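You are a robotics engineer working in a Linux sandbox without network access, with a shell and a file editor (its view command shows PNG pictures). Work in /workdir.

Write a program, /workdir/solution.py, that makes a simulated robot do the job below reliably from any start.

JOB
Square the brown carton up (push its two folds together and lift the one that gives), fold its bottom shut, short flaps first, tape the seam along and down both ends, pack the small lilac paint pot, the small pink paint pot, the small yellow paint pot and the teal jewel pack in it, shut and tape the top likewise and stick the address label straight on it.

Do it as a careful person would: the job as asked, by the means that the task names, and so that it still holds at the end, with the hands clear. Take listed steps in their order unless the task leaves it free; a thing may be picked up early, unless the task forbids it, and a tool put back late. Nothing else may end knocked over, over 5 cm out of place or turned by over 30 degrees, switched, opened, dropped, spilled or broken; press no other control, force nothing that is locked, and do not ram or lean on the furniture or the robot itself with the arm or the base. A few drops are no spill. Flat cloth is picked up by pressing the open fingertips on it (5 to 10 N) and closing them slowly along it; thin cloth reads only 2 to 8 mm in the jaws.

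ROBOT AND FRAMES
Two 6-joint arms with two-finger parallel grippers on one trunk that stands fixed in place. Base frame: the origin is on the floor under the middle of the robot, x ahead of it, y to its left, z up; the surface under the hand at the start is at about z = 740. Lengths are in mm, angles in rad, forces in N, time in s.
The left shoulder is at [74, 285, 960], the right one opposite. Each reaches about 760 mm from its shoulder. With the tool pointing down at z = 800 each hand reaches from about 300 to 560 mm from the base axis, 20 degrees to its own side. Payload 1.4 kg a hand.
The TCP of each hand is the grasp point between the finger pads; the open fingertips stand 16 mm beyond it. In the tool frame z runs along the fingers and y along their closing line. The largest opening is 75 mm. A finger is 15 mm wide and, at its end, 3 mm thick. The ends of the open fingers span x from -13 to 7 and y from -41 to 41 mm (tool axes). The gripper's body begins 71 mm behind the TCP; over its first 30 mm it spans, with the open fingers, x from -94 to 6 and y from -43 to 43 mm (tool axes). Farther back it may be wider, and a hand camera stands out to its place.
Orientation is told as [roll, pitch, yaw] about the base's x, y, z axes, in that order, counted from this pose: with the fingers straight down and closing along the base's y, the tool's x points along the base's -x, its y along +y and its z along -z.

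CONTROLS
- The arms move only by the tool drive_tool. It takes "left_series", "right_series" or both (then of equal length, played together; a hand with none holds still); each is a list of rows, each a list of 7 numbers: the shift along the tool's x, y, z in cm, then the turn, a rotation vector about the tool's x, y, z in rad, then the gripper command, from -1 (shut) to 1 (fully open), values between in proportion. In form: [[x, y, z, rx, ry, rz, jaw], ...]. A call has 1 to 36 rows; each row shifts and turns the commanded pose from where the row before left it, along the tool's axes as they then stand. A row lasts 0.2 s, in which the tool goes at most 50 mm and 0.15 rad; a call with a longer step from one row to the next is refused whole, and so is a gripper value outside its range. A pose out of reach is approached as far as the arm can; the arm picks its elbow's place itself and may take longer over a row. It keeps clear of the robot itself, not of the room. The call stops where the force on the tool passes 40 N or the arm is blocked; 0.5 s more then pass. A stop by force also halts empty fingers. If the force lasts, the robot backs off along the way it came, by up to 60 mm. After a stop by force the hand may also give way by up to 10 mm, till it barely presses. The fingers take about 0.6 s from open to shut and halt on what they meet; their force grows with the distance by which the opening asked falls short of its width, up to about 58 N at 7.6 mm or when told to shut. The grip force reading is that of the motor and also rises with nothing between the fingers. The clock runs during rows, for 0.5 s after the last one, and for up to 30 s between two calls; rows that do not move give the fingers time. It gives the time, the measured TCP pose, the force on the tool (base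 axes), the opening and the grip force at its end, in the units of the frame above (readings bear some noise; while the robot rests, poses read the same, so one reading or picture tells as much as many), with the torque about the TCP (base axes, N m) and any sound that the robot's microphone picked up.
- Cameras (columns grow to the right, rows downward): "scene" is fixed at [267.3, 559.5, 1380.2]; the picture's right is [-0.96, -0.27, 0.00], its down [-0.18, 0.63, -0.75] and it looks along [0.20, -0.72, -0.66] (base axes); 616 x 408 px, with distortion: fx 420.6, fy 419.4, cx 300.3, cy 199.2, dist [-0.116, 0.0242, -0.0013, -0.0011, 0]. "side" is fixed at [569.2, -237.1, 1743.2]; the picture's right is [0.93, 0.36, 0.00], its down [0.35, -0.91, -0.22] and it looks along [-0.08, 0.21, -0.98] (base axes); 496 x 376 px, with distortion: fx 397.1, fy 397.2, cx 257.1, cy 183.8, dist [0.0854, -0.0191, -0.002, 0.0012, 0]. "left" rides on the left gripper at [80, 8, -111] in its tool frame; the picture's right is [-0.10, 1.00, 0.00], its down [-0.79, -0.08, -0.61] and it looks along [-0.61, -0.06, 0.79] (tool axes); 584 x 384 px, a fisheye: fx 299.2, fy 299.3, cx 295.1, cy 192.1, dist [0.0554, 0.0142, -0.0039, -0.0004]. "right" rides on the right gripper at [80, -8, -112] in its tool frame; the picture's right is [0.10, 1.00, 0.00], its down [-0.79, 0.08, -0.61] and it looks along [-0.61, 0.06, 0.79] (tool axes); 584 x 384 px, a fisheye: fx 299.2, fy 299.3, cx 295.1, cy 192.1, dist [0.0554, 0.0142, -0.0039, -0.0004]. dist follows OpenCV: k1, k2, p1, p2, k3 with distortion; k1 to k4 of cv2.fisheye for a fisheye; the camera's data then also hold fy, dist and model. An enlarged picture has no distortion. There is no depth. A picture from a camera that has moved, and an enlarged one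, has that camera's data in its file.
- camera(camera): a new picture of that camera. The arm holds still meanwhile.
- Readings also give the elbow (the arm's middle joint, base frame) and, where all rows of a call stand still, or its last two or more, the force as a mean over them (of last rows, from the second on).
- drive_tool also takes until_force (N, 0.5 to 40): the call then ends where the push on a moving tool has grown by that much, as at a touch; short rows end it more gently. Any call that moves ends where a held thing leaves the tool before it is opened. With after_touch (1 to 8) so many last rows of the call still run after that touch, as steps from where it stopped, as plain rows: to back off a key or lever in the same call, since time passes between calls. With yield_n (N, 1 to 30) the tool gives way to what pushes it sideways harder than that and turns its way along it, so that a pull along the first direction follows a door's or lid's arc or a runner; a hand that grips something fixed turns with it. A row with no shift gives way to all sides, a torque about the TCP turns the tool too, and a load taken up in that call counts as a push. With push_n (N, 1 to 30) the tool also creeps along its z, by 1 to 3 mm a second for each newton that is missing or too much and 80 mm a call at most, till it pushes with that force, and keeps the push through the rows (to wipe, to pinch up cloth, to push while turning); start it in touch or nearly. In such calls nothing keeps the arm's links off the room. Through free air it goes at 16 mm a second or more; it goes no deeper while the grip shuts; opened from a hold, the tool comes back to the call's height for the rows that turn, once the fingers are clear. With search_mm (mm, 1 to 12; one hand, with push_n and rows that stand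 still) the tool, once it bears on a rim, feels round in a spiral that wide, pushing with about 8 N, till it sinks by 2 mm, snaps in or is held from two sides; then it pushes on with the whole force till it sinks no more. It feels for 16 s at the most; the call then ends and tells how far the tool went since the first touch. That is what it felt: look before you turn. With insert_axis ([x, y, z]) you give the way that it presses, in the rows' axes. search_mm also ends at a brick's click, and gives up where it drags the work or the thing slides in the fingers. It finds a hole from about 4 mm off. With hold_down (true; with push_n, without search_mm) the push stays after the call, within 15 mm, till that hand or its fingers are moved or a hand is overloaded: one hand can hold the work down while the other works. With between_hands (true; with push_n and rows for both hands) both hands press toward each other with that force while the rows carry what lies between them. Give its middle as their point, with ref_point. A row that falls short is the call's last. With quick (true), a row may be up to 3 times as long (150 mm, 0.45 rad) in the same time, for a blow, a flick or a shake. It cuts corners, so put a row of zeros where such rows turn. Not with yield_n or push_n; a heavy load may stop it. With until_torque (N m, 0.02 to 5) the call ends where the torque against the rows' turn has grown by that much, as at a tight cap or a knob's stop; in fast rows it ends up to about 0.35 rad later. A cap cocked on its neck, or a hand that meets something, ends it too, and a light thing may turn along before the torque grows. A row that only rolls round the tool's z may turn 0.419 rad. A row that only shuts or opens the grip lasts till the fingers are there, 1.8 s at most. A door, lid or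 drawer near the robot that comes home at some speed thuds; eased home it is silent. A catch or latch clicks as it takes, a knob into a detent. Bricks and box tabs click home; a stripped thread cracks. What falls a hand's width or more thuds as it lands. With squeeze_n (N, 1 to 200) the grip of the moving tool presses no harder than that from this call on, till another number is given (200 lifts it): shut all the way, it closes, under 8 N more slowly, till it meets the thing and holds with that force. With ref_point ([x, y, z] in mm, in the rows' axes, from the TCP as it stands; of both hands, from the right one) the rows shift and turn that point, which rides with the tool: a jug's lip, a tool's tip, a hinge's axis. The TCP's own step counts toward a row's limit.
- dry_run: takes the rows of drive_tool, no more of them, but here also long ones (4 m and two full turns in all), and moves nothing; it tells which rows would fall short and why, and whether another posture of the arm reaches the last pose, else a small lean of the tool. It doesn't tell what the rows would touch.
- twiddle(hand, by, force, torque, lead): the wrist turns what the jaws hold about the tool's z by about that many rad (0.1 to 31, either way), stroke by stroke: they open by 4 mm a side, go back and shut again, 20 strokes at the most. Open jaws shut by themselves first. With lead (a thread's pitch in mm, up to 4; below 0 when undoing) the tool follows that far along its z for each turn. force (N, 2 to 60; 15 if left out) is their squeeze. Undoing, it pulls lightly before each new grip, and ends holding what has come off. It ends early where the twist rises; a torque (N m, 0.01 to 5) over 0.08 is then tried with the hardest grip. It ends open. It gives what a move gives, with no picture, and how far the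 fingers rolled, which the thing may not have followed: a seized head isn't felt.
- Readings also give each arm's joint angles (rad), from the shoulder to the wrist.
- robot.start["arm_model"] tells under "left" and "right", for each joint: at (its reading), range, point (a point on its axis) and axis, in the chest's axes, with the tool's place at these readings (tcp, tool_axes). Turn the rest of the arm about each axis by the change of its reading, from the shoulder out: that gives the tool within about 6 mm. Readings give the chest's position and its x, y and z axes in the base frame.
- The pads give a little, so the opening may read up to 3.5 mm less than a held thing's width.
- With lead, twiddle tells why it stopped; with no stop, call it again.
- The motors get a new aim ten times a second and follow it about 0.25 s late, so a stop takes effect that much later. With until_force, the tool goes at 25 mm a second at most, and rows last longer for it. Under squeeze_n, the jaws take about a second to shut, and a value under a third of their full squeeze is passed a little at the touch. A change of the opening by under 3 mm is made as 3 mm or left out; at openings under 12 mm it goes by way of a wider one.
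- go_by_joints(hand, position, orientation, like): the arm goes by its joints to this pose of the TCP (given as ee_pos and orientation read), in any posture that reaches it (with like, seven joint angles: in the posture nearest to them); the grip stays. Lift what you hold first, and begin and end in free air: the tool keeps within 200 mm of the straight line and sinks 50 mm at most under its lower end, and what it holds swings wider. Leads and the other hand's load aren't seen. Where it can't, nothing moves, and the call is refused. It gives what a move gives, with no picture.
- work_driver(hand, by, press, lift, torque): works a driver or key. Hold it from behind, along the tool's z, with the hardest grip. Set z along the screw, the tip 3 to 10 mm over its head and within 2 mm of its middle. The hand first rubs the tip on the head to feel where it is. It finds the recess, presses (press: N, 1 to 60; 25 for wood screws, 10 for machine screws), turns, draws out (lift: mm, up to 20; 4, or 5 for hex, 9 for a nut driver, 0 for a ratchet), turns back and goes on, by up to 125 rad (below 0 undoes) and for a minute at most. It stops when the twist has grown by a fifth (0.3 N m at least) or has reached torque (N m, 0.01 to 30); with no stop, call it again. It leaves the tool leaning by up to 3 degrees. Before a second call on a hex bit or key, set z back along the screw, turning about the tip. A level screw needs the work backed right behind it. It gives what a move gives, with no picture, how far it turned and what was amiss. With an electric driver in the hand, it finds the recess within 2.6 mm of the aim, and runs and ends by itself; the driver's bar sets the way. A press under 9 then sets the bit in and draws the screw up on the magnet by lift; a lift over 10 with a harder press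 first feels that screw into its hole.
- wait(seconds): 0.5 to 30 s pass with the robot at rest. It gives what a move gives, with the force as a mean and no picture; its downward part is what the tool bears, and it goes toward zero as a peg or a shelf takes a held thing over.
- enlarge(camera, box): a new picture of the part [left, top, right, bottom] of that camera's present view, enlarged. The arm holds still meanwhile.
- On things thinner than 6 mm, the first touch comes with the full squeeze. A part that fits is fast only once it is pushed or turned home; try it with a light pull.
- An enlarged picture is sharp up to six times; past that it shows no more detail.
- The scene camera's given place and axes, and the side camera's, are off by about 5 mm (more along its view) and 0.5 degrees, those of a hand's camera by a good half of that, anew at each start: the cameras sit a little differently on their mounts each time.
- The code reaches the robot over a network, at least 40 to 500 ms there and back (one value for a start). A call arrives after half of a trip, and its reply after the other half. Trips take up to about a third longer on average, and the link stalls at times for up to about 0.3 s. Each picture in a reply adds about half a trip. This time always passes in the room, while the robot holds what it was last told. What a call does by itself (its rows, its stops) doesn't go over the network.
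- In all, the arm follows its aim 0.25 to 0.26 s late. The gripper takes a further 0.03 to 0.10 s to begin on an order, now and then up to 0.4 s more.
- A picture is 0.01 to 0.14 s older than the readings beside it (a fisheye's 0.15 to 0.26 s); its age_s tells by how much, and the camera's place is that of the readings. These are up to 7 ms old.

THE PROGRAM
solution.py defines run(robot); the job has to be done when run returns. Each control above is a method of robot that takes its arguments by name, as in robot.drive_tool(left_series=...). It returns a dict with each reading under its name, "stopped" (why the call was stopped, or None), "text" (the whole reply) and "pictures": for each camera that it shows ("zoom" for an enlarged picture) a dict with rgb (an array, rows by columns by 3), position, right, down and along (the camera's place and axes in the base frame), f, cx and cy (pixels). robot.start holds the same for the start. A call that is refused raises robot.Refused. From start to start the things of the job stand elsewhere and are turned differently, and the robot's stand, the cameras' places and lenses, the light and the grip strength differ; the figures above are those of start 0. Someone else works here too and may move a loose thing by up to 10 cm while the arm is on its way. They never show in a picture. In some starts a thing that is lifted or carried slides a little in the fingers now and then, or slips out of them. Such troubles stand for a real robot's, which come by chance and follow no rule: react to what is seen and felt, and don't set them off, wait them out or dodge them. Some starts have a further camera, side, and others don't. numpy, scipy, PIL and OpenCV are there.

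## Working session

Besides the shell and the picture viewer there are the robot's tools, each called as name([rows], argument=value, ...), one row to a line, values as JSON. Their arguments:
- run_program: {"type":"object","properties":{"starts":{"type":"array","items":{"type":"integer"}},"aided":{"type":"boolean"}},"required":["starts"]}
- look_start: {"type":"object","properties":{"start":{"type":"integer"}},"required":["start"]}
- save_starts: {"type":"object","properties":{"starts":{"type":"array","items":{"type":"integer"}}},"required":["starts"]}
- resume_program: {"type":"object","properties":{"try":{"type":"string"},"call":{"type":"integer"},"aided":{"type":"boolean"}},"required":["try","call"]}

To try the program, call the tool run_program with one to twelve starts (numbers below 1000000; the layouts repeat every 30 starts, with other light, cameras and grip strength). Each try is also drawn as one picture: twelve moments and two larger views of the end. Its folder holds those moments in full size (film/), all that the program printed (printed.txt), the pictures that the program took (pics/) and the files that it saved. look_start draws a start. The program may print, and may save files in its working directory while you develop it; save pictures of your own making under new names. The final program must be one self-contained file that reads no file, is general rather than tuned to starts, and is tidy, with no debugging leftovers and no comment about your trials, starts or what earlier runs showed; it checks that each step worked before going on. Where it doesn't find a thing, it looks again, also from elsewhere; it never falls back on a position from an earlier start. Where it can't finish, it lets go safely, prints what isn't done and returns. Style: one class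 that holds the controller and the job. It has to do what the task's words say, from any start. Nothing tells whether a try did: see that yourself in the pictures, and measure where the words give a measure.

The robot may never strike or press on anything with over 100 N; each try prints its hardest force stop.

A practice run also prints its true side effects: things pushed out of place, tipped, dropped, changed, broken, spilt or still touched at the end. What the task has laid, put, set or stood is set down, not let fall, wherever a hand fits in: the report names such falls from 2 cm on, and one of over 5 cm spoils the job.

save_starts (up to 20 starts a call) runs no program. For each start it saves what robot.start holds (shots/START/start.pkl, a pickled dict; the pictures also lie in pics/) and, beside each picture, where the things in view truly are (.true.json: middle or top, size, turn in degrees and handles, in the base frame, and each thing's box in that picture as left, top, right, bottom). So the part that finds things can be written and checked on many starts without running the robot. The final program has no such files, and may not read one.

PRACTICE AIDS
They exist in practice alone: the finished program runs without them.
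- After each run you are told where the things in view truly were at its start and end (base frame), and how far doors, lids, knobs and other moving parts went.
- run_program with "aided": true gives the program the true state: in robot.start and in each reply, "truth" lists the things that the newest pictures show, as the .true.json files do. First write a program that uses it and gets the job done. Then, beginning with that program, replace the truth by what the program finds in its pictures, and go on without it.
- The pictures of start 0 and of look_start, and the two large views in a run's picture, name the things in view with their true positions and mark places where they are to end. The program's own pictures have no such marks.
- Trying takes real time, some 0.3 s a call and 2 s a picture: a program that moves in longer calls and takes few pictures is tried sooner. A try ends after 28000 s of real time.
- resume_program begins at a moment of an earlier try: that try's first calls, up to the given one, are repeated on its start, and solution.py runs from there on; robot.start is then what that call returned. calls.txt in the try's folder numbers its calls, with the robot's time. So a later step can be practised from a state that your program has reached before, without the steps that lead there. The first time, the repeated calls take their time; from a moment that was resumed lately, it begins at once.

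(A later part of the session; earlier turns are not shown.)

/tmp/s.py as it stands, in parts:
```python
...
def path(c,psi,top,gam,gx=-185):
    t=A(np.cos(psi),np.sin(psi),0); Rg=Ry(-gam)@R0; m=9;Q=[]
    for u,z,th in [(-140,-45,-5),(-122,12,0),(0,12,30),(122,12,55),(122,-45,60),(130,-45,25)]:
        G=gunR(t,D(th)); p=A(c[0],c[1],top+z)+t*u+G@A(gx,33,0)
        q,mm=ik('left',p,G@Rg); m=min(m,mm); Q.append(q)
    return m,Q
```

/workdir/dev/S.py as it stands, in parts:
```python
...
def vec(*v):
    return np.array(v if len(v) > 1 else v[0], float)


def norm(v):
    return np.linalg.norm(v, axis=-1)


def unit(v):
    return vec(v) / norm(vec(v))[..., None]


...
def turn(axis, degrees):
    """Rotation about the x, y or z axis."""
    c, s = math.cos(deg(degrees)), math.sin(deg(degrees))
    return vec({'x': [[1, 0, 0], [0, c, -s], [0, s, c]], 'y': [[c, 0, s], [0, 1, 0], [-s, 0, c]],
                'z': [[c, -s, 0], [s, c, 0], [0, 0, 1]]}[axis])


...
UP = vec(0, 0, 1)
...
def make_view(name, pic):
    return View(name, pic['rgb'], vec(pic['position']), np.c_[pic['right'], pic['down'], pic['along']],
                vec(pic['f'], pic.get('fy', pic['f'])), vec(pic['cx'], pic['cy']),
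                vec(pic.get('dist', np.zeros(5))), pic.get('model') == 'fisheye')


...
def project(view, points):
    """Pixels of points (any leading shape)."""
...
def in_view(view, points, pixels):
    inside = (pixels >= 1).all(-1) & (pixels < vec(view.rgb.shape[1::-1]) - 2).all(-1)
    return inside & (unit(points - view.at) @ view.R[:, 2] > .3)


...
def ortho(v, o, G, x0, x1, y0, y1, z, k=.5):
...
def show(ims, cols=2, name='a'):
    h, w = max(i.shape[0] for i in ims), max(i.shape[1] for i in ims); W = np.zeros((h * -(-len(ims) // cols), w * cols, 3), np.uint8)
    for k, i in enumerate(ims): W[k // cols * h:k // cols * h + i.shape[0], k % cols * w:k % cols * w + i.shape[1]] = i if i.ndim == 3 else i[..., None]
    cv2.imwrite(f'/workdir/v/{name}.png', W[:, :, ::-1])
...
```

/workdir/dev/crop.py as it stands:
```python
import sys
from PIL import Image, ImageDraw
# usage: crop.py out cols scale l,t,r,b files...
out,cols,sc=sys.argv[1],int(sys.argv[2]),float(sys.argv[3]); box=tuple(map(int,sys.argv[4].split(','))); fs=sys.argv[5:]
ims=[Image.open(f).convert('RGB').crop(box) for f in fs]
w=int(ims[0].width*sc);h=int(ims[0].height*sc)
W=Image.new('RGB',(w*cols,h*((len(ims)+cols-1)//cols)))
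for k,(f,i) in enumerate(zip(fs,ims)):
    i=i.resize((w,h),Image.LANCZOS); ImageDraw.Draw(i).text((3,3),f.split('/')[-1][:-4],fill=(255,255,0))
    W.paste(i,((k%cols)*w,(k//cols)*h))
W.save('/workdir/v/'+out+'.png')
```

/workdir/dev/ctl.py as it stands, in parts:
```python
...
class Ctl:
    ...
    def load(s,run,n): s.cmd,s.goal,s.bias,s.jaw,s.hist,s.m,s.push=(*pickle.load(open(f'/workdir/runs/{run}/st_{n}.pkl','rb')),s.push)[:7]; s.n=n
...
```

```bash
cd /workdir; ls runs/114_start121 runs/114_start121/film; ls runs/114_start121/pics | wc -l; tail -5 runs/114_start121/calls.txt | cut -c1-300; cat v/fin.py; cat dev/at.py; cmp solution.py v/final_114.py
```

```text
runs/114_start121:
calls.txt
film
film.png
pics
printed.txt
solution.py

runs/114_start121/film:
00_0s.png
01_489s.png
02_705s.png
03_872s.png
04_1025s.png
05_1096s.png
06_1187s.png
07_1211s.png
08_1252s.png
09_1279s.png
10_1288s.png
11_1302s.png
760
824 1297.5 s camera
825 1297.6 s camera
826 1299.2 s drive_tool
827 1300.8 s drive_tool
828 1302.0 s drive_tool
import sys,glob,os; sys.path.insert(0,'../dev')
from S import *
def num(f): return int(re.findall(r'\d+',os.path.basename(f))[0])
def final(run):
    st=sorted(glob.glob(f'../runs/{run}/st_*.pkl'),key=num); d=fetch(st[-1]); c=d['places']['carton']; G=turn('z',c.yaw); n0=num(st[-2])-6
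    V=[(num(f),fetch(f)[0]) for f in glob.glob(f'../runs/{run}/views/*.pkl') if num(f)>=n0]; out=[]
    for nrm,P,A,box in ((UP,c.at+844.7*UP,G,(-125,125,-85,85,0,1.)),)+tuple((s*G[:,0],c.at+792*UP+s*114*G[:,0],np.c_[G[:,1]*s,UP,G[:,0]*s],(-85,85,-65,65,0,1.)) for s in (-1,1)):
        best=(0,np.zeros((9,9,3),np.uint8))
        for n,v in V:
            if not in_view(v,P,project(v,P)): continue
            im=ortho(v,P,A,*box); r=im.astype(int); h,w=r.shape[:2]; r=r[20:h-20,20:w-20]; brown=((r[...,0]>r[...,2]+8)|(r.min(2)>130)).mean()
            sc=min(v.f[0]/norm(P-v.at),1)*(unit(v.at-P)@nrm)*brown**4
            if sc>best[0]: best=sc,im
        out.append(best[1])
    im=np.zeros((170,250+340,3),np.uint8); x=0
    for i,w in zip(out,(250,170,170)): im[:i.shape[0],x:x+i.shape[1]]=i; x+=w
    cv2.putText(im,run,(260,160),0,.5,(255,255,255)); return im
if __name__=='__main__': show([final(r) for r in sys.argv[1:]],2)
"""at.py run out cols scale l,t,r,b call... : pictures taken by these calls"""
import sys,re,os,subprocess
run=sys.argv[1]; calls=[l.split() for l in open(f'/workdir/runs/{run}/calls.txt') if l[0].isdigit()]
pics=sorted((f for f in os.listdir(f'/workdir/runs/{run}/pics') if f.endswith('png') and not f.startswith('000')),key=lambda f:int(f.split('_')[0]))
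shots=[int(c[0]) for c in calls if c[3] in('camera','enlarge')][-len(pics):]; m=dict(zip(shots,pics))
fs=[f'/workdir/runs/{run}/pics/'+m[int(c)] for c in sys.argv[6:]]
subprocess.run(['python3','/workdir/dev/crop.py',*sys.argv[2:6],*fs])
```

View /workdir/runs/114_start121/film.png

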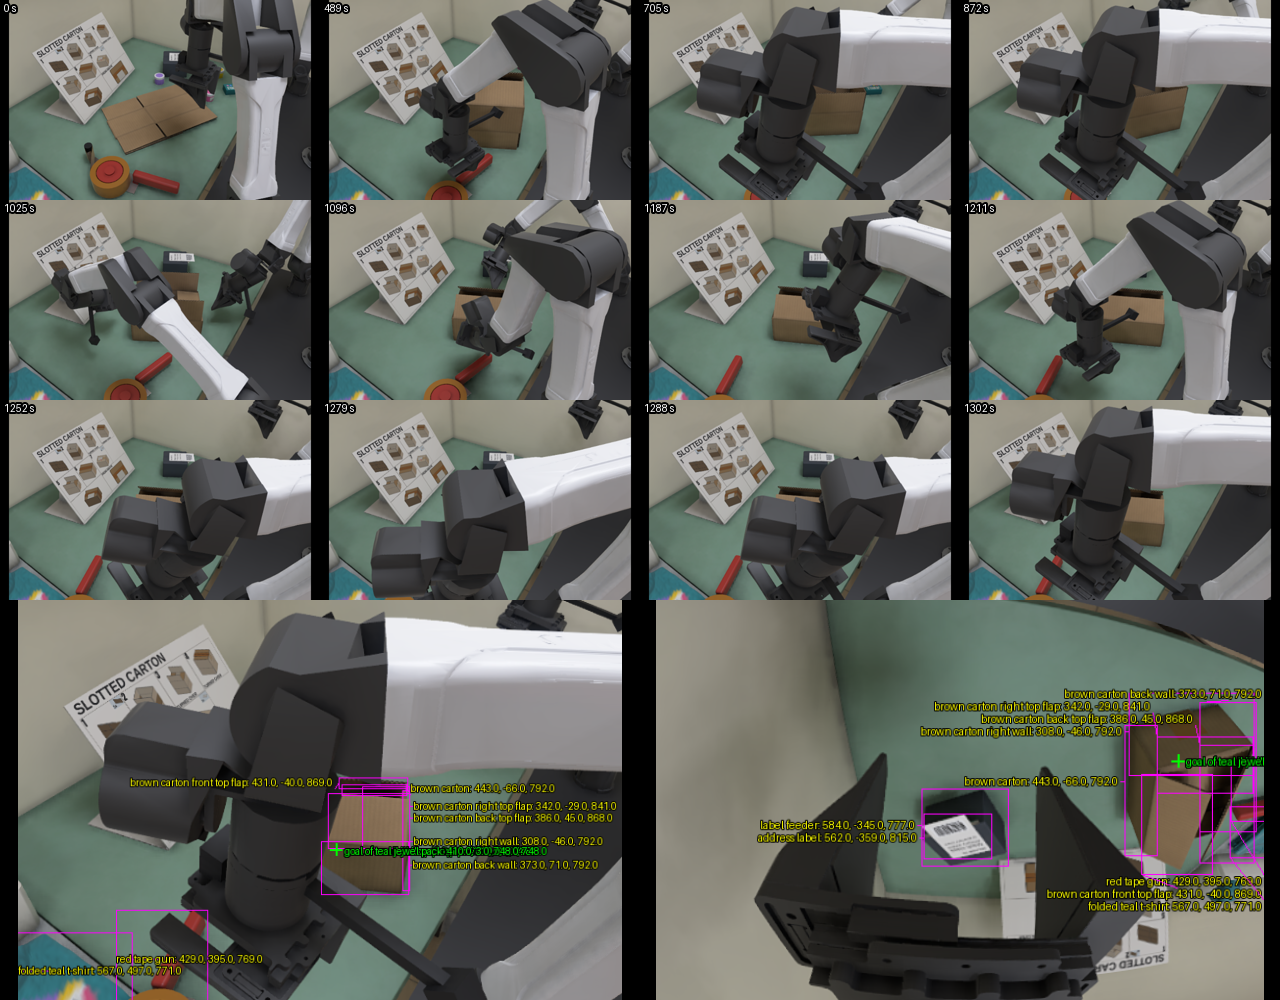

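```bash
cd /workdir; ls runs/114_start120/pics | tail -30 | tr '\n' ' '; echo; cat runs/114_start120/pics/$(ls runs/114_start120/pics | grep json | tail -1); echo; head -3 runs/114_start120/calls.txt; ls runs/114_start120/film; cat dev/crop.py; grep -n "def make_view" -A14 src/*.py; grep -n "def ortho" -A14 dev/S.py; cat src/l_label.py
```

```text
799_scene.json 799_scene.png 800_side.json 800_side.png 801_left.json 801_left.png 802_right.json 802_right.png 805_scene.json 805_scene.png 806_side.json 806_side.png 807_left.json 807_left.png 823_scene.json 823_scene.png 824_side.json 824_side.png 825_left.json 825_left.png 826_right.json 826_right.png 828_scene.json 828_scene.png 829_side.json 829_side.png 830_left.json 830_left.png 831_right.json 831_right.png 
{"position": [111.2, -393.7, 1110.2], "right": [-0.1223, 0.9903, -0.0667], "down": [0.6453, 0.1303, 0.7527], "along": [0.754, 0.049, -0.6549], "f": 299.2, "cx": 295.1, "cy": 192.1, "fy": 299.3, "dist": [0.0554, 0.0142, -0.0039, -0.0004], "model": "fisheye", "age_s": 0.25}
1 0.8 s go_by_joints
2 1.6 s go_by_joints
3 4.5 s drive_tool
00_0s.png
01_312s.png
02_531s.png
03_751s.png
04_868s.png
05_961s.png
06_1038s.png
07_1119s.png
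08_1231s.png
09_1330s.png
10_1339s.png
11_1376s.png
import sys
from PIL import Image, ImageDraw
# usage: crop.py out cols scale l,t,r,b files...
out,cols,sc=sys.argv[1],int(sys.argv[2]),float(sys.argv[3]); box=tuple(map(int,sys.argv[4].split(','))); fs=sys.argv[5:]
ims=[Image.open(f).convert('RGB').crop(box) for f in fs]
w=int(ims[0].width*sc);h=int(ims[0].height*sc)
W=Image.new('RGB',(w*cols,h*((len(ims)+cols-1)//cols)))
for k,(f,i) in enumerate(zip(fs,ims)):
    i=i.resize((w,h),Image.LANCZOS); ImageDraw.Draw(i).text((3,3),f.split('/')[-1][:-4],fill=(255,255,0))
    W.paste(i,((k%cols)*w,(k//cols)*h))
W.save('/workdir/v/'+out+'.png')
src/a_math.py:215:def make_view(name, pic):
src/a_math.py-216-    return View(name, pic['rgb'], vec(pic['position']), np.c_[pic['right'], pic['down'], pic['along']],
src/a_math.py-217-                vec(pic['f'], pic.get('fy', pic['f'])), vec(pic['cx'], pic['cy']),
src/a_math.py-218-                vec(pic.get('dist', np.zeros(5))), pic.get('model') == 'fisheye')
src/a_math.py-219-
src/a_math.py-220-
src/a_math.py-221-def distort(d, xy):
src/a_math.py-222-    x, y = xy[..., 0], xy[..., 1]
src/a_math.py-223-    r2 = np.minimum(x * x + y * y, 2)
src/a_math.py-224-    k = 1 + r2 * (d[0] + r2 * (d[1] + r2 * d[4]))
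src/a_math.py-225-    return np.stack([x * k + 2 * d[2] * x * y + d[3] * (r2 + 2 * x * x),
src/a_math.py-226-                     y * k + d[2] * (r2 + 2 * y * y) + 2 * d[3] * x * y], -1)
src/a_math.py-227-
src/a_math.py-228-
src/a_math.py-229-def bulge(d, angle):
2682:def ortho(v, o, G, x0, x1, y0, y1, z, k=.5):
2683-    "plane z of frame (o,G); x to the right, y up; ticks every 10/50"
2684-    im = lookup(v.rgb, project(v, grid(o + G @ vec(x0, y1, z), G[:, 0] * k, -G[:, 1] * k, (x1 - x0) / k, (y1 - y0) / k)), cv2.INTER_CUBIC).copy()
2685-    for x in range(-(-x0 // 10) * 10, x1, 10):
2686-        for y in range(-(-y0 // 10) * 10, y1, 10):
2687-            cv2.circle(im, (int((x - x0) / k), int((y1 - y) / k)), 1 if x % 50 == 0 and y % 50 == 0 else 0, (255, 255, 0), -1)
2688-        if x % 50 == 0: cv2.putText(im, str(x), (int((x - x0) / k) - 8, 10), 0, .33, (255, 255, 255))
2689-    for y in range(-(-y0 // 50) * 50, y1, 50): cv2.putText(im, str(y), (0, int((y1 - y) / k) + 3), 0, .33, (255, 255, 255))
2690-    return im
2691-def show(ims, cols=2, name='a'):
2692-    h, w = max(i.shape[0] for i in ims), max(i.shape[1] for i in ims); W = np.zeros((h * -(-len(ims) // cols), w * cols, 3), np.uint8)
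2693-    for k, i in enumerate(ims): W[k // cols * h:k // cols * h + i.shape[0], k % cols * w:k % cols * w + i.shape[1]] = i if i.ndim == 3 else i[..., None]
2694-    cv2.imwrite(f'/workdir/v/{name}.png', W[:, :, ::-1])
2695-def truth_of(T, name):
2696-    try:
    # ------------------------------------------------------------ the label

    @staticmethod
    def stacked(swing, tilt):
        """Tool axes with one finger over the other, swung to the left about their closing line."""
        return aim(0, tilt, -90) @ turn('y', -swing)

    def peeling(self, hand, swing, tilt):
        """The fingers take the end that stands off the feeder and draw the label up."""
        def tips(x, z, jaw):
            return tip_at(vec(x - 43, 0, 815 + z), self.stacked(swing, tilt), jaw=jaw)

        return ([tips(-36, 12, 30)], [tips(-26, 0, 30)], [tips(0, 0, 30)],
                [tips(x, z, 0) for x, z in ((3, 20), (8, 45), (14, 75), (14, 125))])

    def sticking(self, hand, swing, tilt):
        """The label's free end touches the top first; a left fingertip presses it down toward the right fingers."""
        def held(x, z, jaw=0):
            return tip_at(vec(x, LABEL_ASIDE, RIM['top'] + 1.7 + z), self.stacked(swing, tilt), jaw=jaw)

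        def finger(x, y, z, force=0):
            return tip_at(vec(x, y + LABEL_ASIDE, RIM['top'] + 3.7 + z), aim(swing, tilt), -force * UP)

        def dabs(*spots):
            return [finger(*spot, z, force) for spot in spots for z, force in ((14, 0), (3, 0), (0, 6), (0, 6), (3, 0), (14, 0))]

        if hand == 'left':
            return ([finger(46, 0, 150)], [finger(46, 0, 40)] + dabs((46, 0), (28, 0), (10, 0))[:-2],
                    dabs((10, 0), (-10, 0), (-28, 0), (-44, 0), *lattice((-44, -14, 16, 46), (23, -23)))[4:] + [finger(46, -23, 60)])
        return ([held(-10, 125)], [held(-10, 72), held(-22, 52), held(-33, 28), held(-40, 6)],
                [held(-40, 12, 14)] * 4 + [held(-75, 16, 14), held(-120, 50, 14)])

    def labelling(self):
        return {'left': (self.sticking, [(swing, tilt) for swing in (-90, -115, -135, -70) for tilt in (65, 50, 35)]),
                'right': (self.sticking, [(self.label_skew or 0, 55)])}

    def label_on_feeder(self):
        return fit([self.look(name) for name in self.fixed], KINDS['label'].model, self.places['label'], (1, 1)).match > .4

    def peel(self):
        """Take the label off its feeder, and note by how much the fingers are swung from its length."""
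        task = {'right': (self.peeling, [(swing, tilt) for swing in (0, -11, 11, -22, 22, -33, 33) for tilt in (65, 55, 75, 48)])}
        self.clear_for('label', task)
        for _ in range(3):
            plan, place = self.approach('label', task), self.places['label']
            self.follow(plan, 1, step=8)
            self.settle('right')
            self.follow(plan, 2, step=6)
            self.settle('right')
            self.grip('right', 0, squeeze_n=200)
            self.label_skew = math.degrees(math.asin(self.pose('right')[1][:, 2] @ heading(place.yaw + 90)))
            self.follow(plan, 3, step=5, hold=4)
            self.cargo['right'] = np.vstack([beads(4, (x, 0, 16), (x, y, z)) for x in (-38, 38) for y, z in ((0, 115), (-80, 75))])
            self.travel(hold=4, right=carried(self.places['carton'], self.sticking('right', self.label_skew, 55)[0])[0])
            if not self.label_on_feeder():
                return
            self.cargo['right'] = self.label_skew = None
        raise Trouble('the label does not come off its feeder')

    def stick_label(self):
        if self.cargo['right'] is None:
            if self.label_skew is not None and not self.label_on_feeder():
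                raise Trouble('there is no second label to put it right with')
            self.label_skew = None
            self.set_up(25, range(-24, 25, 6), [self.labelling()])
            self.peel()
        task = self.labelling()
        plan = self.approach('carton', {'right': task['right']})
        self.settle('right')
        self.follow(plan, 1, ['right'], step=5, hold=1)
        self.cargo['right'] = None
        plan['left'] = self.styled('left', self.places['carton'], *task['left'], ['carton'])[0]
        self.travel(left=plan['left'][0][0])
        self.follow(plan, 1, ['left'], step=7, hold=1)
        self.follow(plan, 2, ['right'], step=5)
        self.follow(plan, 2, ['left'], step=8)
        carton = self.inspect('carton')
        wanted = Place(carton.at + turn('z', carton.yaw) @ vec(0, LABEL_ASIDE, RIM['top'] + 2 - 815.5), carton.yaw)
        stuck = fit(self.pictures_of(self.middle('carton')), KINDS['label'].model, wanted, (12, 6))
        if stuck.match < .3 or abs(stuck.yaw - carton.yaw) > 10:
            raise Trouble('the label does not lie straight on the carton')
```

View /workdir/runs/114_start120/film.png

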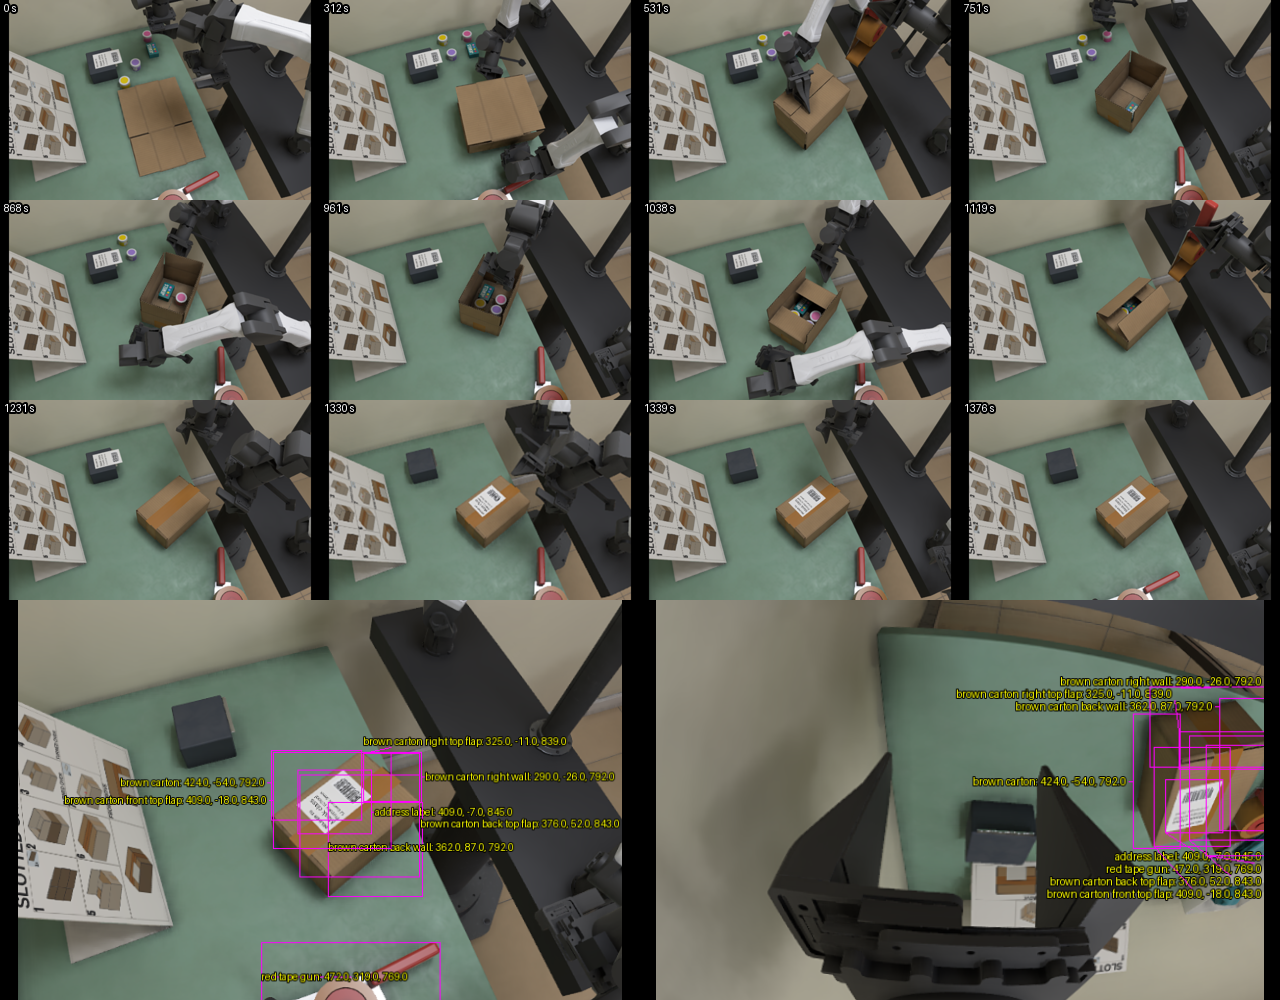

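```bash
cd /workdir/v; export OMP_NUM_THREADS=1; ls -la --time-style=full-iso ../runs/114_start124/film.png ../runs/114_start124/solution.py; cat > fin2.py <<'E'
import sys,glob,os,json; sys.path.insert(0,'../dev')
from S import *
END={115:((430,-68),(371,74),-159),116:((426,-58),(364,83),-157),117:((432,-41),(359,94),-153),118:((433,-61),(377,82),-160),119:((423,-69),(371,76),-162),120:((424,-54),(362,87),-158),122:((416,-71),(317,47),-141),123:((417,-113),(340,20),-151),124:((453,-30),(370,99),-149)}
def views(run):
    out=[]
    for f in glob.glob(f'../runs/{run}/pics/*.png'):
        n,cam=os.path.basename(f)[:-4].split('_',1)
        if not os.path.exists(f[:-3]+'json'): continue
        d=json.load(open(f[:-3]+'json')); d['rgb']=cv2.imread(f)[:,:,::-1].copy(); out.append((int(n),cam,make_view(cam,d)))
    return sorted(out,key=lambda t:t[0])
def final(n):
    a,b,yaw=END[n]; at=vec((a[0]+b[0])/2,(a[1]+b[1])/2,0); G=turn('z',yaw+180); V=views(f'114_start{n}'); last=V[-1][0]; out=[]
    for nrm,P,A,box,back in ((UP,at+844.7*UP,G,(-125,125,-85,85,0,1.),60),)+tuple((s*G[:,0],at+792*UP+s*114*G[:,0],np.c_[G[:,1]*s,UP,G[:,0]*s],(-85,85,-65,65,0,1.),110) for s in (-1,1)):
        best=(0,np.zeros((9,9,3),np.uint8),'')
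        for k,cam,v in V:
            if k<last-back or not in_view(v,P,project(v,P)): continue
            im=ortho(v,P,A,*box); r=im.astype(int); h,w=r.shape[:2]; r=r[20:h-20,20:w-20]; brown=((r[...,0]>r[...,2]+8)|(r.min(2)>130)).mean()
            sc=min(v.f[0]/norm(P-v.at),1)*(unit(v.at-P)@nrm)*brown**4
            if sc>best[0]: best=sc,im,f'{last-k} {cam}'
        out.append(best[1:])
    im=np.zeros((170,250+340,3),np.uint8); x=0
    for (i,t),w in zip(out,(250,170,170)):
        im[:i.shape[0],x:x+i.shape[1]]=i; cv2.putText(im,f'{n} {t}',(x+5,163),0,.45,(255,255,255)); x+=w
    return im
if __name__=='__main__': show([final(n) for n in END],2)
E
timeout 300 python3 fin2.py
```

```text
-rw-r--r-- 1 agent agent 1309613 1970-01-01 00:00:00.000000000 +0000 ../runs/114_start124/film.png
-rw-r--r-- 1 agent agent  139094 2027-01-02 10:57:48.656880255 +0000 ../runs/114_start124/solution.py
```

View /workdir/v/a.png

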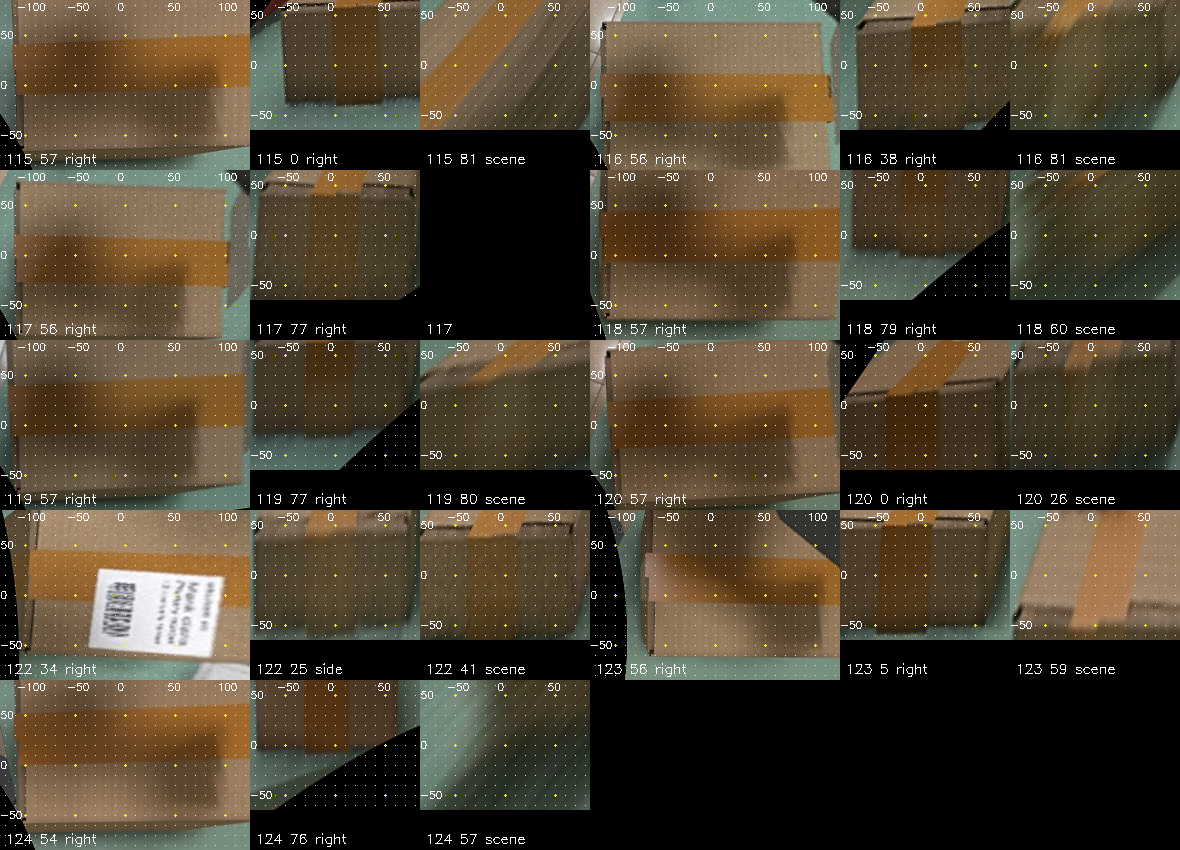

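```bash
cd /workdir/v; export OMP_NUM_THREADS=1; cat > fin3.py <<'E'
from fin2 import *
def crop(v,P,mm,size=190,txt=''):
    u=project(v,P); k=v.f[0]/norm(P-v.at)*mm
    M=np.array([[size/2/k,0,size/2-u[0]*size/2/k],[0,size/2/k,size/2-u[1]*size/2/k]])
    im=cv2.warpAffine(v.rgb,M,(size,size),flags=cv2.INTER_CUBIC).astype(np.float32)
    g=im.mean(2,keepdims=True); im=np.clip(g+(im-g)*1.5,0,255); im=(255*(im/255)**.7).astype(np.uint8)
    cv2.putText(im,txt,(3,12),0,.42,(255,255,0)); return im
if __name__=='__main__':
    ims=[]
    for n,(a,b,yaw) in END.items():
        at=vec((a[0]+b[0])/2,(a[1]+b[1])/2,0); G=turn('z',yaw+180); V=views(f'114_start{n}'); last=V[-1][0]
        P=at+800*UP+112*G[:,0]
        sc=[t for t in V if t[1]=='scene']
        f=sorted(glob.glob(f'../runs/114_start{n}/film/*.png'))[-1]
        fv=sc[-1][2]; 
        best=[]
        for k,cam,v in V:
            if k<last-85 or cam=='right' or not in_view(v,P,project(v,P)): continue
            u=project(v,P).astype(int); r=v.rgb[max(u[1]-12,0):u[1]+12,max(u[0]-12,0):u[0]+12].astype(int)
            best.append(((r[...,0]>r[...,2]+12).mean()*(.15+max(unit(v.at-P)@G[:,0],0)),k,cam,v))
        best.sort(key=lambda t:-t[0]); seen=[]
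        for s,k,cam,v in best:
            if len(seen)<2 and all(cam!=c or abs(k-j)>12 for j,c in seen): seen.append((k,cam)); ims.append(crop(v,P,95,txt=f'{n} -{last-k} {cam}'))
        ims+= [np.zeros((190,190,3),np.uint8)]*(2-len(seen))
    show(ims,6)
E
timeout 300 python3 fin3.py
```

```text
(no output)
```

View /workdir/v/a.png

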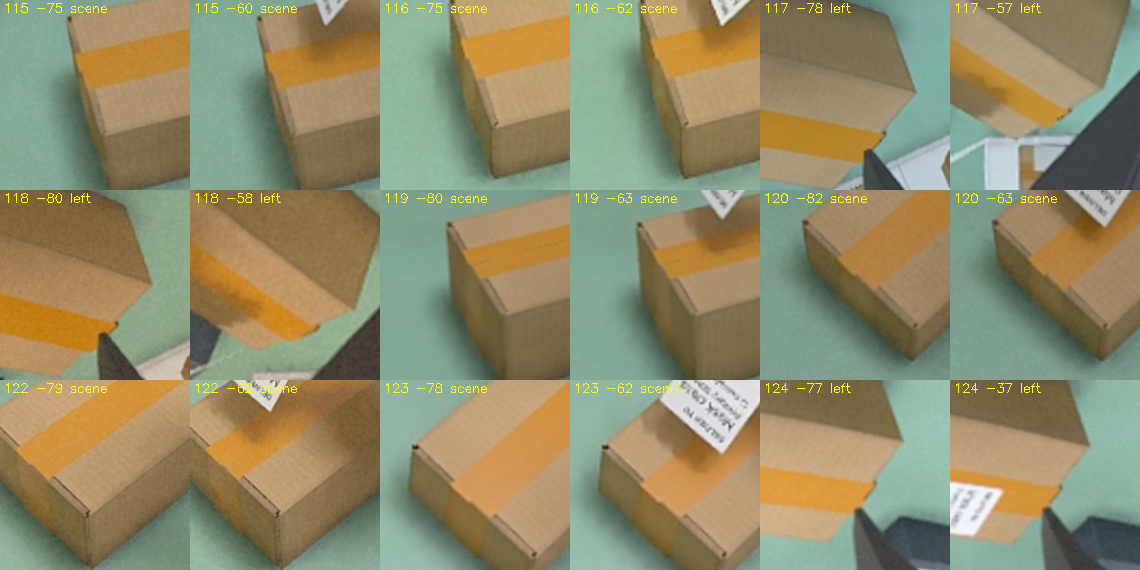

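```bash
cd /workdir; cat > solution.py <<'E'
def run(robot):
    print(robot.wait(seconds=.5)['t'])
E
cat x/e2.py; sed -n 1,60p runs/114_start120/calls.txt | tr '\n' ';' | cut -c1-600
```

```text
def walls_seen(s):
    c = s.places['carton']; G = turn('z', c.yaw); z = c.shape[0] - 25
    for sgn in (-1, 1):
        P = c.at + G @ vec(sgn * 114, 0, z); best = []
        for hand in HANDS:
            for az in range(-120, 121, 15):
                for tilt in (20, 40, 60):
                    for off in (-40, -20, 0, 20, 40):
                        R = aim(az, tilt); o, A = s.mount[hand]; d = R @ A @ unit(vec(math.tan(deg(off)), -.25, 1)); w = Way(P - 250 * d - R @ o, R, OPEN)
                        sc = -sgn * d @ G[:, 0]
                        if sc > .25 and s.solve(hand, w)[1] > .1: best.append((sc, hand, w))
        for sc, hand, w in sorted(best, key=lambda b: -b[0]):
            if s.ease(hand, [w]) > 14:
                s.travel(hold=5, **{hand: w}); s.look(hand); log('wall', sgn, hand, '%.2f' % sc, s.n); s.stand_by(hand); break
def run(robot):
    s = Dev(robot); spying(s); s.verbose = False; carry_on(s)
    for n in s.fixed: s.look(n)
    if len(s.done) == 8:
        with contextlib.suppress(Exception): walls_seen(s)
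1 0.8 s go_by_joints;2 1.6 s go_by_joints;3 4.5 s drive_tool;4 4.8 s camera;5 5.1 s camera;6 9.0 s drive_tool;7 9.1 s camera;8 9.3 s camera;9 13.2 s drive_tool;10 13.3 s camera;11 13.5 s camera;12 16.9 s drive_tool;13 17.0 s camera;14 17.2 s camera;15 24.3 s drive_tool;16 24.5 s camera;17 24.8 s camera;18 31.1 s drive_tool;19 31.2 s camera;20 31.4 s camera;21 35.5 s drive_tool;22 35.6 s camera;23 35.9 s camera;24 40.2 s drive_tool;25 40.3 s camera;26 40.5 s camera;27 43.6 s drive_tool;28 43.7 s camera;29 43.9 s camera;30 47.2 s drive_tool;31 80.2 s drive_tool;32 80.5 s camera;33 80.7 s camera;
```

resume_program(try="114_start120", call=2)

```text
start 120: the program ran to its end; ended at 3 s after 1 calls; force stops 0; side effects: none; picture: runs/115_start120/film.png
truly, at the start (base frame, mm): brown carton middle [452.0, 99.0, 742.0], turned -92.0 degrees; small lilac paint pot middle [462.0, -262.0, 759.0], turned 104.0 degrees; brown carton inside top [407.0, 101.0, 818.0], turned -92.0 degrees; small pink paint pot middle [363.0, -410.0, 759.0], turned 37.0 degrees; small yellow paint pot middle [531.0, -185.0, 759.0], turned -12.0 degrees; teal jewel pack middle [364.0, -325.0, 753.0], turned -93.0 degrees; address label middle [574.0, -289.0, 815.0], turned -91.0 degrees; brown carton right bottom flap middle [361.0, -83.0, 744.0], turned to -0.0 degrees (shut 90.0, open 0.0); brown carton back bottom flap middle [358.0, -47.0, 751.0], turned to 0.0 degrees (shut 90.0, open 0.0); brown carton front bottom flap middle [363.0, 102.0, 742.0], turned to 0.0 degrees (shut 90.0, open 0.0); brown carton left bottom flap middle [368.0, 137.0, 748.0], turned to 0.0 degrees (shut 90.0, open 0.0); brown carton back wall middle [447.0, -50.0, 751.0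], turned to 178.0 degrees (shut 90.0, open 0.0); brown carton left wall middle [453.0, 135.0, 748.0], turned to 2.0 degrees (shut 90.0, open 0.0); label feeder middle [600.0, -289.0, 777.0], turned -91.0 degrees; brown carton back top flap middle [536.0, -53.0, 751.0], turned to 0.0 degrees (shut 90.0, open 0.0); brown carton front top flap middle [541.0, 96.0, 742.0], turned to 0.0 degrees (shut 90.0, open 0.0)
truly, at the end (base frame, mm): brown carton middle [452.0, 99.0, 742.0], turned -92.0 degrees; small lilac paint pot middle [462.0, -262.0, 759.0], turned 104.0 degrees; brown carton inside top [407.0, 101.0, 818.0], turned -92.0 degrees; small pink paint pot middle [363.0, -410.0, 759.0], turned 37.0 degrees; small yellow paint pot middle [531.0, -185.0, 759.0], turned -12.0 degrees; teal jewel pack middle [364.0, -325.0, 753.0], turned -93.0 degrees; address label middle [574.0, -289.0, 815.0], turned -91.0 degrees; brown carton right bottom flap middle [361.0, -83.0, 744.0], turned to -0.0 degrees (shut 90.0, open 0.0); brown carton back bottom flap middle [358.0, -47.0, 751.0], turned to 0.0 degrees (shut 90.0, open 0.0); brown carton front bottom flap middle [363.0, 102.0, 742.0], turned to 0.0 degrees (shut 90.0, open 0.0); brown carton left bottom flap middle [368.0, 137.0, 748.0], turned to 0.0 degrees (shut 90.0, open 0.0); brown carton back wall middle [447.0, -50.0, 751.0], turned to 178.0 degrees (shut 90.0, open 0.0); brown carton left wall middle [453.0, 135.0, 748.0], turned to 2.0 degrees (shut 90.0, open 0.0); label feeder middle [600.0, -289.0, 777.0], turned -91.0 degrees; brown carton back top flap middle [536.0, -53.0, 751.0], turned to 0.0 degrees (shut 90.0, open 0.0); brown carton front top flap middle [541.0, 96.0, 742.0], turned to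 0.0 degrees (shut 90.0, open 0.0)
truly, parts that move: brown carton right bottom flap turns from 90 (shut) to 0 (open) degrees: -0 at the start, -0 to -0 on the way, -0 at the end; brown carton back bottom flap turns from 90 (shut) to 0 (open) degrees: 0 at the start, 0 to 0 on the way, 0 at the end; brown carton front bottom flap turns from 90 (shut) to 0 (open) degrees: 0 at the start, 0 to 0 on the way, 0 at the end; brown carton left bottom flap turns from 90 (shut) to 0 (open) degrees: 0 at the start, 0 to 0 on the way, 0 at the end; brown carton back wall turns from 90 (shut) to 0 (open) degrees: 178 at the start, 178 to 178 on the way, 178 at the end; brown carton left wall turns from 90 (shut) to 0 (open) degrees: 2 at the start, 2 to 2 on the way, 2 at the end; brown carton back top flap turns from 90 (shut) to 0 (open) degrees: 0 at the start, 0 to 0 on the way, 0 at the end; brown carton front top flap turns from 90 (shut) to 0 (open) degrees: 0 at the start, 0 to 0 on the way, 0 at the end
2.8
```

```bash
cd /workdir; cp v/final_114.py solution.py
```

```text
(no output)
```

```bash
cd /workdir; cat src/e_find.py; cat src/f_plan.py
```

```text
    # ------------------------------------------------------------ keeping track of things

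    def inset(self, points):
        """How far points lie inside the table's near and side edges."""
        own = (points - self.table.at) @ turn('z', self.table.yaw)
        return np.minimum(own[..., 0], np.minimum(own[..., 1], self.table.shape[0] - own[..., 1]))

    def note(self, name, place):
        self.places[name], self.things[name] = place, blocks_of(name, place)
        return place

    def forget(self, name):
        self.things.pop(name, None)
        return self.places.pop(name)

    def search(self, views, name, allowed=True):
        """Find a thing anywhere on the table."""
        kind = KINDS[name]
        for guess in scout(views, kind.marks, kind.yaws, (self.inset(MAP) > 10) & allowed):
            if guess.match > .05:
                place = fit(views, kind.model, guess._replace(shape=(2,) * (name == 'blank')), (5, *kind.spread))
                if place.match > kind.least - .05 and place.doubt[:2].max() < 4:
                    return place
        return None

    def map_table(self, shots):
        """Find the table and everything on it, and level the calibration by them."""
        shots, found = [self.tinted(shot) for shot in shots], {}
        small = ('tape gun', 'label', *GOODS)
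        for names, reaches in ((small[:1], (20, 14, 10, 7, 5, 4)), (small, (8, 6, 4, 3, 3)), ((*small, 'blank', 'card'), ())):
            views = [self.place(shot) for shot in shots]
            self.table = table_frame(views)
            found.update((name, place) for name in names if name not in found
                         for place in [self.search(views, name)] if place)
            self.level(shots, found, reaches)
        for name, place in found.items():
            self.note(name, fit(views, KINDS[name].model, place, (2, *KINDS[name].spread)))
        corner, axes, width = self.table.at, turn('z', self.table.yaw), self.table.shape[0]
        self.things['room'] = [block(corner, axes, (-900, -500, 0), (1500, 2, 2000))]
        beside = ((MAP - corner) @ axes)[(votes(views, 'teal', TABLE + 20) > .3) & (self.inset(MAP) < 0)]
        beside = beside[(beside[:, 0] > 0) & (beside[:, 1] > width)]
        if len(beside) > 100:
            low, high = np.percentile(beside, (1, 99), 0)
            self.things['room'].append(block(corner, axes, (*low[:2] - 10, 0), (*high[:2] + 10, TABLE + 45)))
        for h in HANDS:
            self.goal[h] = Way(*self.pose(h), *self.goal[h][2:])

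    def pictures_of(self, point):
        """Views from the fixed cameras, and from the hand cameras that face a point."""
        names = list(self.fixed)
        for h in HANDS:
            (p, R), (offset, axes) = self.pose(h), self.mount[h]
            if unit(point - p - R @ offset) @ R @ axes[:, 2] > .55:
                names.append(h)
        return [self.look(name) for name in names]

    def watch(self, hand, point, distance, aside=0):
        """Take a hand to where its camera has a clear view of a point."""
        offset, axes = self.mount[hand]
        ahead = bearing(point - BASE[hand]) + aside
        for share, tilt, swing in itertools.product((1, .8, 1.25, 1.6), (25, 10, 40, 55, 0), (0, 20, -20, 40, -40)):
            R = aim(ahead - SIDE[hand] * swing, tilt)
            way = Way(point - R @ (axes @ unit((0, -.3, 1)) * distance * share + offset), R, OPEN, STILL)
            if self.ease(hand, [way], floor=25) > 25:
                with contextlib.suppress(Trouble):
                    return self.travel(hold=4, **{hand: way})
                break
        return self.travel(hold=4, **{hand: PARK[hand]})

    def middle(self, name):
        blocks = self.things[name]
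        return np.mean([b.centre for b in blocks], 0)

    def track(self, views, name):
        """A thing's place in some views: where it was last, or else near there. None if it is not made out."""
        def best(starts, spread):
            return max((fit(views, kind.model, start, spread) for start in starts), key=lambda place: place.match)

        kind, last = KINDS[name], self.places[name]
        found = [best([last], (6, *kind.spread))]
        if name == 'blank' and found[0].match < .75:
            found.append(best([last._replace(shape=(opening,)) for opening in (2, 12, 25, 40, 55, 70, 85)], (14, 6, 6)))
        if max(place.match for place in found) < (.72 if kind.marks else .62):
            near = norm(MAP - last.at) < 280
            if name == 'blank' or not kind.marks:
                lump = [('brown', TABLE + 12 + (self.middle(name)[2] - TABLE) * .8, np.vstack([ring(35), ring(75)]))]
                peak = (next(scout(views, lump, [0], (self.inset(MAP) > 0) & near)).at - self.middle(name))[:2]
                for shape in [last.shape] + [place.shape for place in found[1:] if abs(place.shape[0] - last.shape[0]) > 10]:
                    starts = [nudged(last._replace(shape=shape), np.r_[xy, yaw, np.zeros(len(shape))])
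                              for yaw in (0, -20, 20, -40, 40) for xy in np.vstack([(0, 0), peak, peak + ring(45, count=6)])]
                    found.append(best([best(starts, np.r_[30, 15, np.minimum(kind.spread[1:], 2)])], (6, *kind.spread)))
            if kind.marks:
                found += filter(None, [self.search(views, name, near)])
        place = max(found, key=lambda place: place.match)
        if norm(place.at - last.at) > 6:
            place = best([place], (6, *kind.spread))
        return place if place.match > kind.least and place.doubt[:2].max() < 2.2 else None

    def locate(self, name, hands=HANDS):
        """Measure a thing's place anew; where that fails, some hands go to look from elsewhere."""
        for aside in (0, 35, -35, None):
            place = self.track(self.pictures_of(self.middle(name)), name)
            if place:
                return self.note(name, place)
            if aside is not None:
                for h in hands:
                    self.watch(h, self.middle(name), 400, aside)
        raise Trouble(f'the {name} is not to be seen')

    def inspect(self, name, hands=HANDS):
        """Step back and measure a thing's place."""
        for h in hands:
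            self.watch(h, self.middle(name), 400)
        return self.locate(name, hands)

    def tell_apart(self, states):
        """Of some places, each under the name of its kind, keep the one that the pictures bear out; returns that name."""
        for name, place in states.items():
            self.note(name, place)
        middle = np.mean([self.middle(name) for name in states], 0)
        for aside in (0, 35, -35):
            for h in HANDS:
                self.watch(h, middle, 400, aside)
            views = self.pictures_of(middle)
            found = {name: place for name in states for place in [self.track(views, name)] if place}
            if found:
                for name in states:
                    self.forget(name)
                name = max(found, key=lambda name: found[name].match)
                self.note(name, found[name])
                return name
        raise Trouble('the carton is not to be seen')

    def seek(self, name):
        """Look all over the table for a thing that has not been seen."""
        for x, y in ((200, 150), (400, 150), (120, 330), (300, 380), (150, 750), (400, 750)):
            point = self.table.at + turn('z', self.table.yaw) @ vec(x, y, TABLE)
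            self.watch('right' if y < 500 else 'left', point, 330)
            place = self.search(self.pictures_of(point), name)
            if place:
                return self.note(name, place)
        raise Trouble(f'the {name} is nowhere to be seen')

    # ------------------------------------------------------------ planning
    # A recipe gives, for a hand and a style, some legs: lists of ways in the frame of the thing worked on.
    # A task holds a recipe and the styles to choose from for each hand that takes part.

    def styled(self, hand, place, recipe, styles, ignore, floor=-math.inf):
        """The legs of the first style that leaves a hand ample room, or else of the best, and that room."""
        best = None
        for style in styles:
            legs = [carried(place, leg) for leg in recipe(hand, *style)]
            value = self.ease(hand, sum(legs, []), ignore, floor)
            if value > floor:
                best, floor = legs, value
            if floor >= AMPLE:
                break
        return best, floor

    def rehearse(self, name, place, tasks, ignore=(), floor=-math.inf):
        """The least room that some tasks leave with the thing at that place, and the spheres that the arms pass."""
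        least, passed = math.inf, [NOTHING]
        for task in tasks:
            for h, (recipe, styles) in task.items():
                legs, value = self.styled(h, place, recipe, styles, (name, 'table', *HANDS, *ignore), floor)
                if legs is None:
                    return floor, None
                least = min(least, value)
                passed += [self.spheres(h, self.solve(h, way)[0], way) for way in sum(legs, [])]
        return least, np.vstack(passed)

    @staticmethod
    def on_the_way(name, start, end, sweep, count=5):
        """The blocks of a thing at some places between two; at the last it also sweeps so far ahead."""
        change = np.r_[(end.at - start.at)[:2], end.yaw - start.yaw, np.zeros(len(start.shape))]
        way = [blocks_of(name, nudged(start, change * share)) for share in np.linspace(0, 1, count + int(abs(change[2]) / 25))]
        return way[:-1] + [way[-1] + blocks_of(name, end._replace(at=end.at + sweep * heading(end.yaw))) * (sweep > 0)]

    def in_the_way(self, passed, blocks):
        """Those of the goods that stand in the way of some spheres and blocks, the nearest first."""
        names = [name for name in GOODS if name in self.things and
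                 min(room(passed, self.things[name]).min(), room(shell(self.things[name]), blocks).min(initial=99)) < 10]
        return sorted(names, key=lambda name: norm(self.middle(name) - BASE['right']))

    def footing(self, place, feet):
        """How far the points on which a thing has to rest lie inside the table's edges."""
        return self.inset(place.at + feet @ turn('z', place.yaw).T).min()

    def passage(self, name, end, fixtures, feet):
        """The room that a thing has on its way to a place, and its first stop: that place, or one clear of an obstacle."""
        def room_between(a, b):
            first, *rest = (room(np.c_[at + own[:, :3] @ turn('z', yaw).T, own[:, 3]], fixtures)
                            for at, yaw in zip(np.linspace(a.at, b.at, 14), np.linspace(a.yaw, b.yaw, 14)))
            return AMPLE + 2 * (np.min(rest, 0) - np.minimum(first, 14)).min()

        now = self.places[name]
        own = shell(blocks_of(name, now._replace(at=STILL, yaw=0)), 8)
        best = room_between(now, end), end
        for shift, yaw in itertools.product(np.vstack([(0, 0), ring(45, count=8), ring(85, count=8)]), (end.yaw, now.yaw)):
            stop = now._replace(at=now.at + vec(*shift, 0), yaw=yaw)
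            if best[0] < AMPLE - 6 and self.footing(stop, feet) > -10 and room_between(now, stop) > AMPLE - 2:
                best = max(best, (min(AMPLE, room_between(stop, end)) - 4, stop), key=lambda way: way[0])
        return best

    def choose_station(self, name, ideal, swings, tasks, feet, sweep, bonus, reach=150):
        """A place near the ideal one at which a thing stands firm and the tasks can be done, and the first stop on the way."""
        now = self.places[name]
        fixtures = [CHEST] + [b for other, blocks in self.things.items() if other not in (name, *GOODS) for b in blocks]
        steps = np.arange(-reach, reach + 1, 25)
        wishes = [(math.hypot(x, y, 3 * swing), now._replace(at=ideal.at + vec(x, y, 0), yaw=ideal.yaw + swing))
                  for x, y, swing in itertools.product(steps, steps, swings) if math.hypot(x, y) <= reach]
        if min(swings) - 8 < now.yaw - ideal.yaw < max(swings) + 8:
            wishes.append((math.hypot(norm(now.at - ideal.at), 3 * (now.yaw - ideal.yaw)) - bonus, now))
        best, least = None, 600
        for cost, place in sorted(wishes, key=lambda wish: wish[0]):
            floor = AMPLE - (least - cost) / 15
            value = min(AMPLE, self.footing(place, feet))
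            if value > floor:
                way = self.on_the_way(name, now, place, sweep)
                value = min(value, room(shell(way[-1]), fixtures).min() + 5)
            if value > floor:
                left, passed = self.rehearse(name, place, tasks, GOODS, floor)
                value = min(value, left)
            if value > floor:
                left, stop = self.passage(name, place, fixtures, feet)
                cost += 15 * (AMPLE - min(value, left)) + 50 * len(self.in_the_way(passed, sum(way, [])))
                if cost < least:
                    best, least = (place, stop), cost
        if best is None:
            raise Trouble(f'there is no room on the table to work on the {name}')
        return best

    def approach(self, name, task, ignore=()):
        """Take the hands to the start of a task and look again from there; returns each hand's legs."""
        for _ in range(4):
            place, plan = self.places[name], {}
            for h, (recipe, choice) in task.items():
                plan[h], value = self.styled(h, place, recipe, choice, (name, 'table', *HANDS, *ignore))
                if value < -15:
                    raise Trouble(f'the {h} hand cannot get at the {name}')
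            for h in HANDS:
                if h not in task and self.cargo[h] is None:
                    self.stand_by(h)
            try:
                self.travel(hold=4, **{h: legs[0][0] for h, legs in plan.items()})
            except HeldUp:
                self.locate(name, [h for h in HANDS if self.cargo[h] is None])
                continue
            now = self.track(self.pictures_of(self.middle(name)), name)
            if now is None:
                now = self.inspect(name, [h for h in HANDS if self.cargo[h] is None])
                if norm(now.at - place.at) < 8 and abs(now.yaw - place.yaw) < 4:
                    self.travel(**{h: legs[0][0] for h, legs in plan.items()})
            self.note(name, now)
            if norm(now.at - place.at) < 8 and abs(now.yaw - place.yaw) < 4:
                return self.moved_along(plan, place, now)
        raise Trouble(f'the {name} does not stay put')

    @staticmethod
    def moved_along(plan, old, new):
        change = Place(new.at - turn('z', new.yaw - old.yaw) @ old.at, new.yaw - old.yaw)
        return {h: [carried(change, leg) for leg in legs] for h, legs in plan.items()}

    def follow(self, plan, leg, hands=HANDS, **options):
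        """Play one leg of a plan."""
        return self.move(**{h: legs[leg] for h, legs in plan.items() if h in hands}, **options)
```

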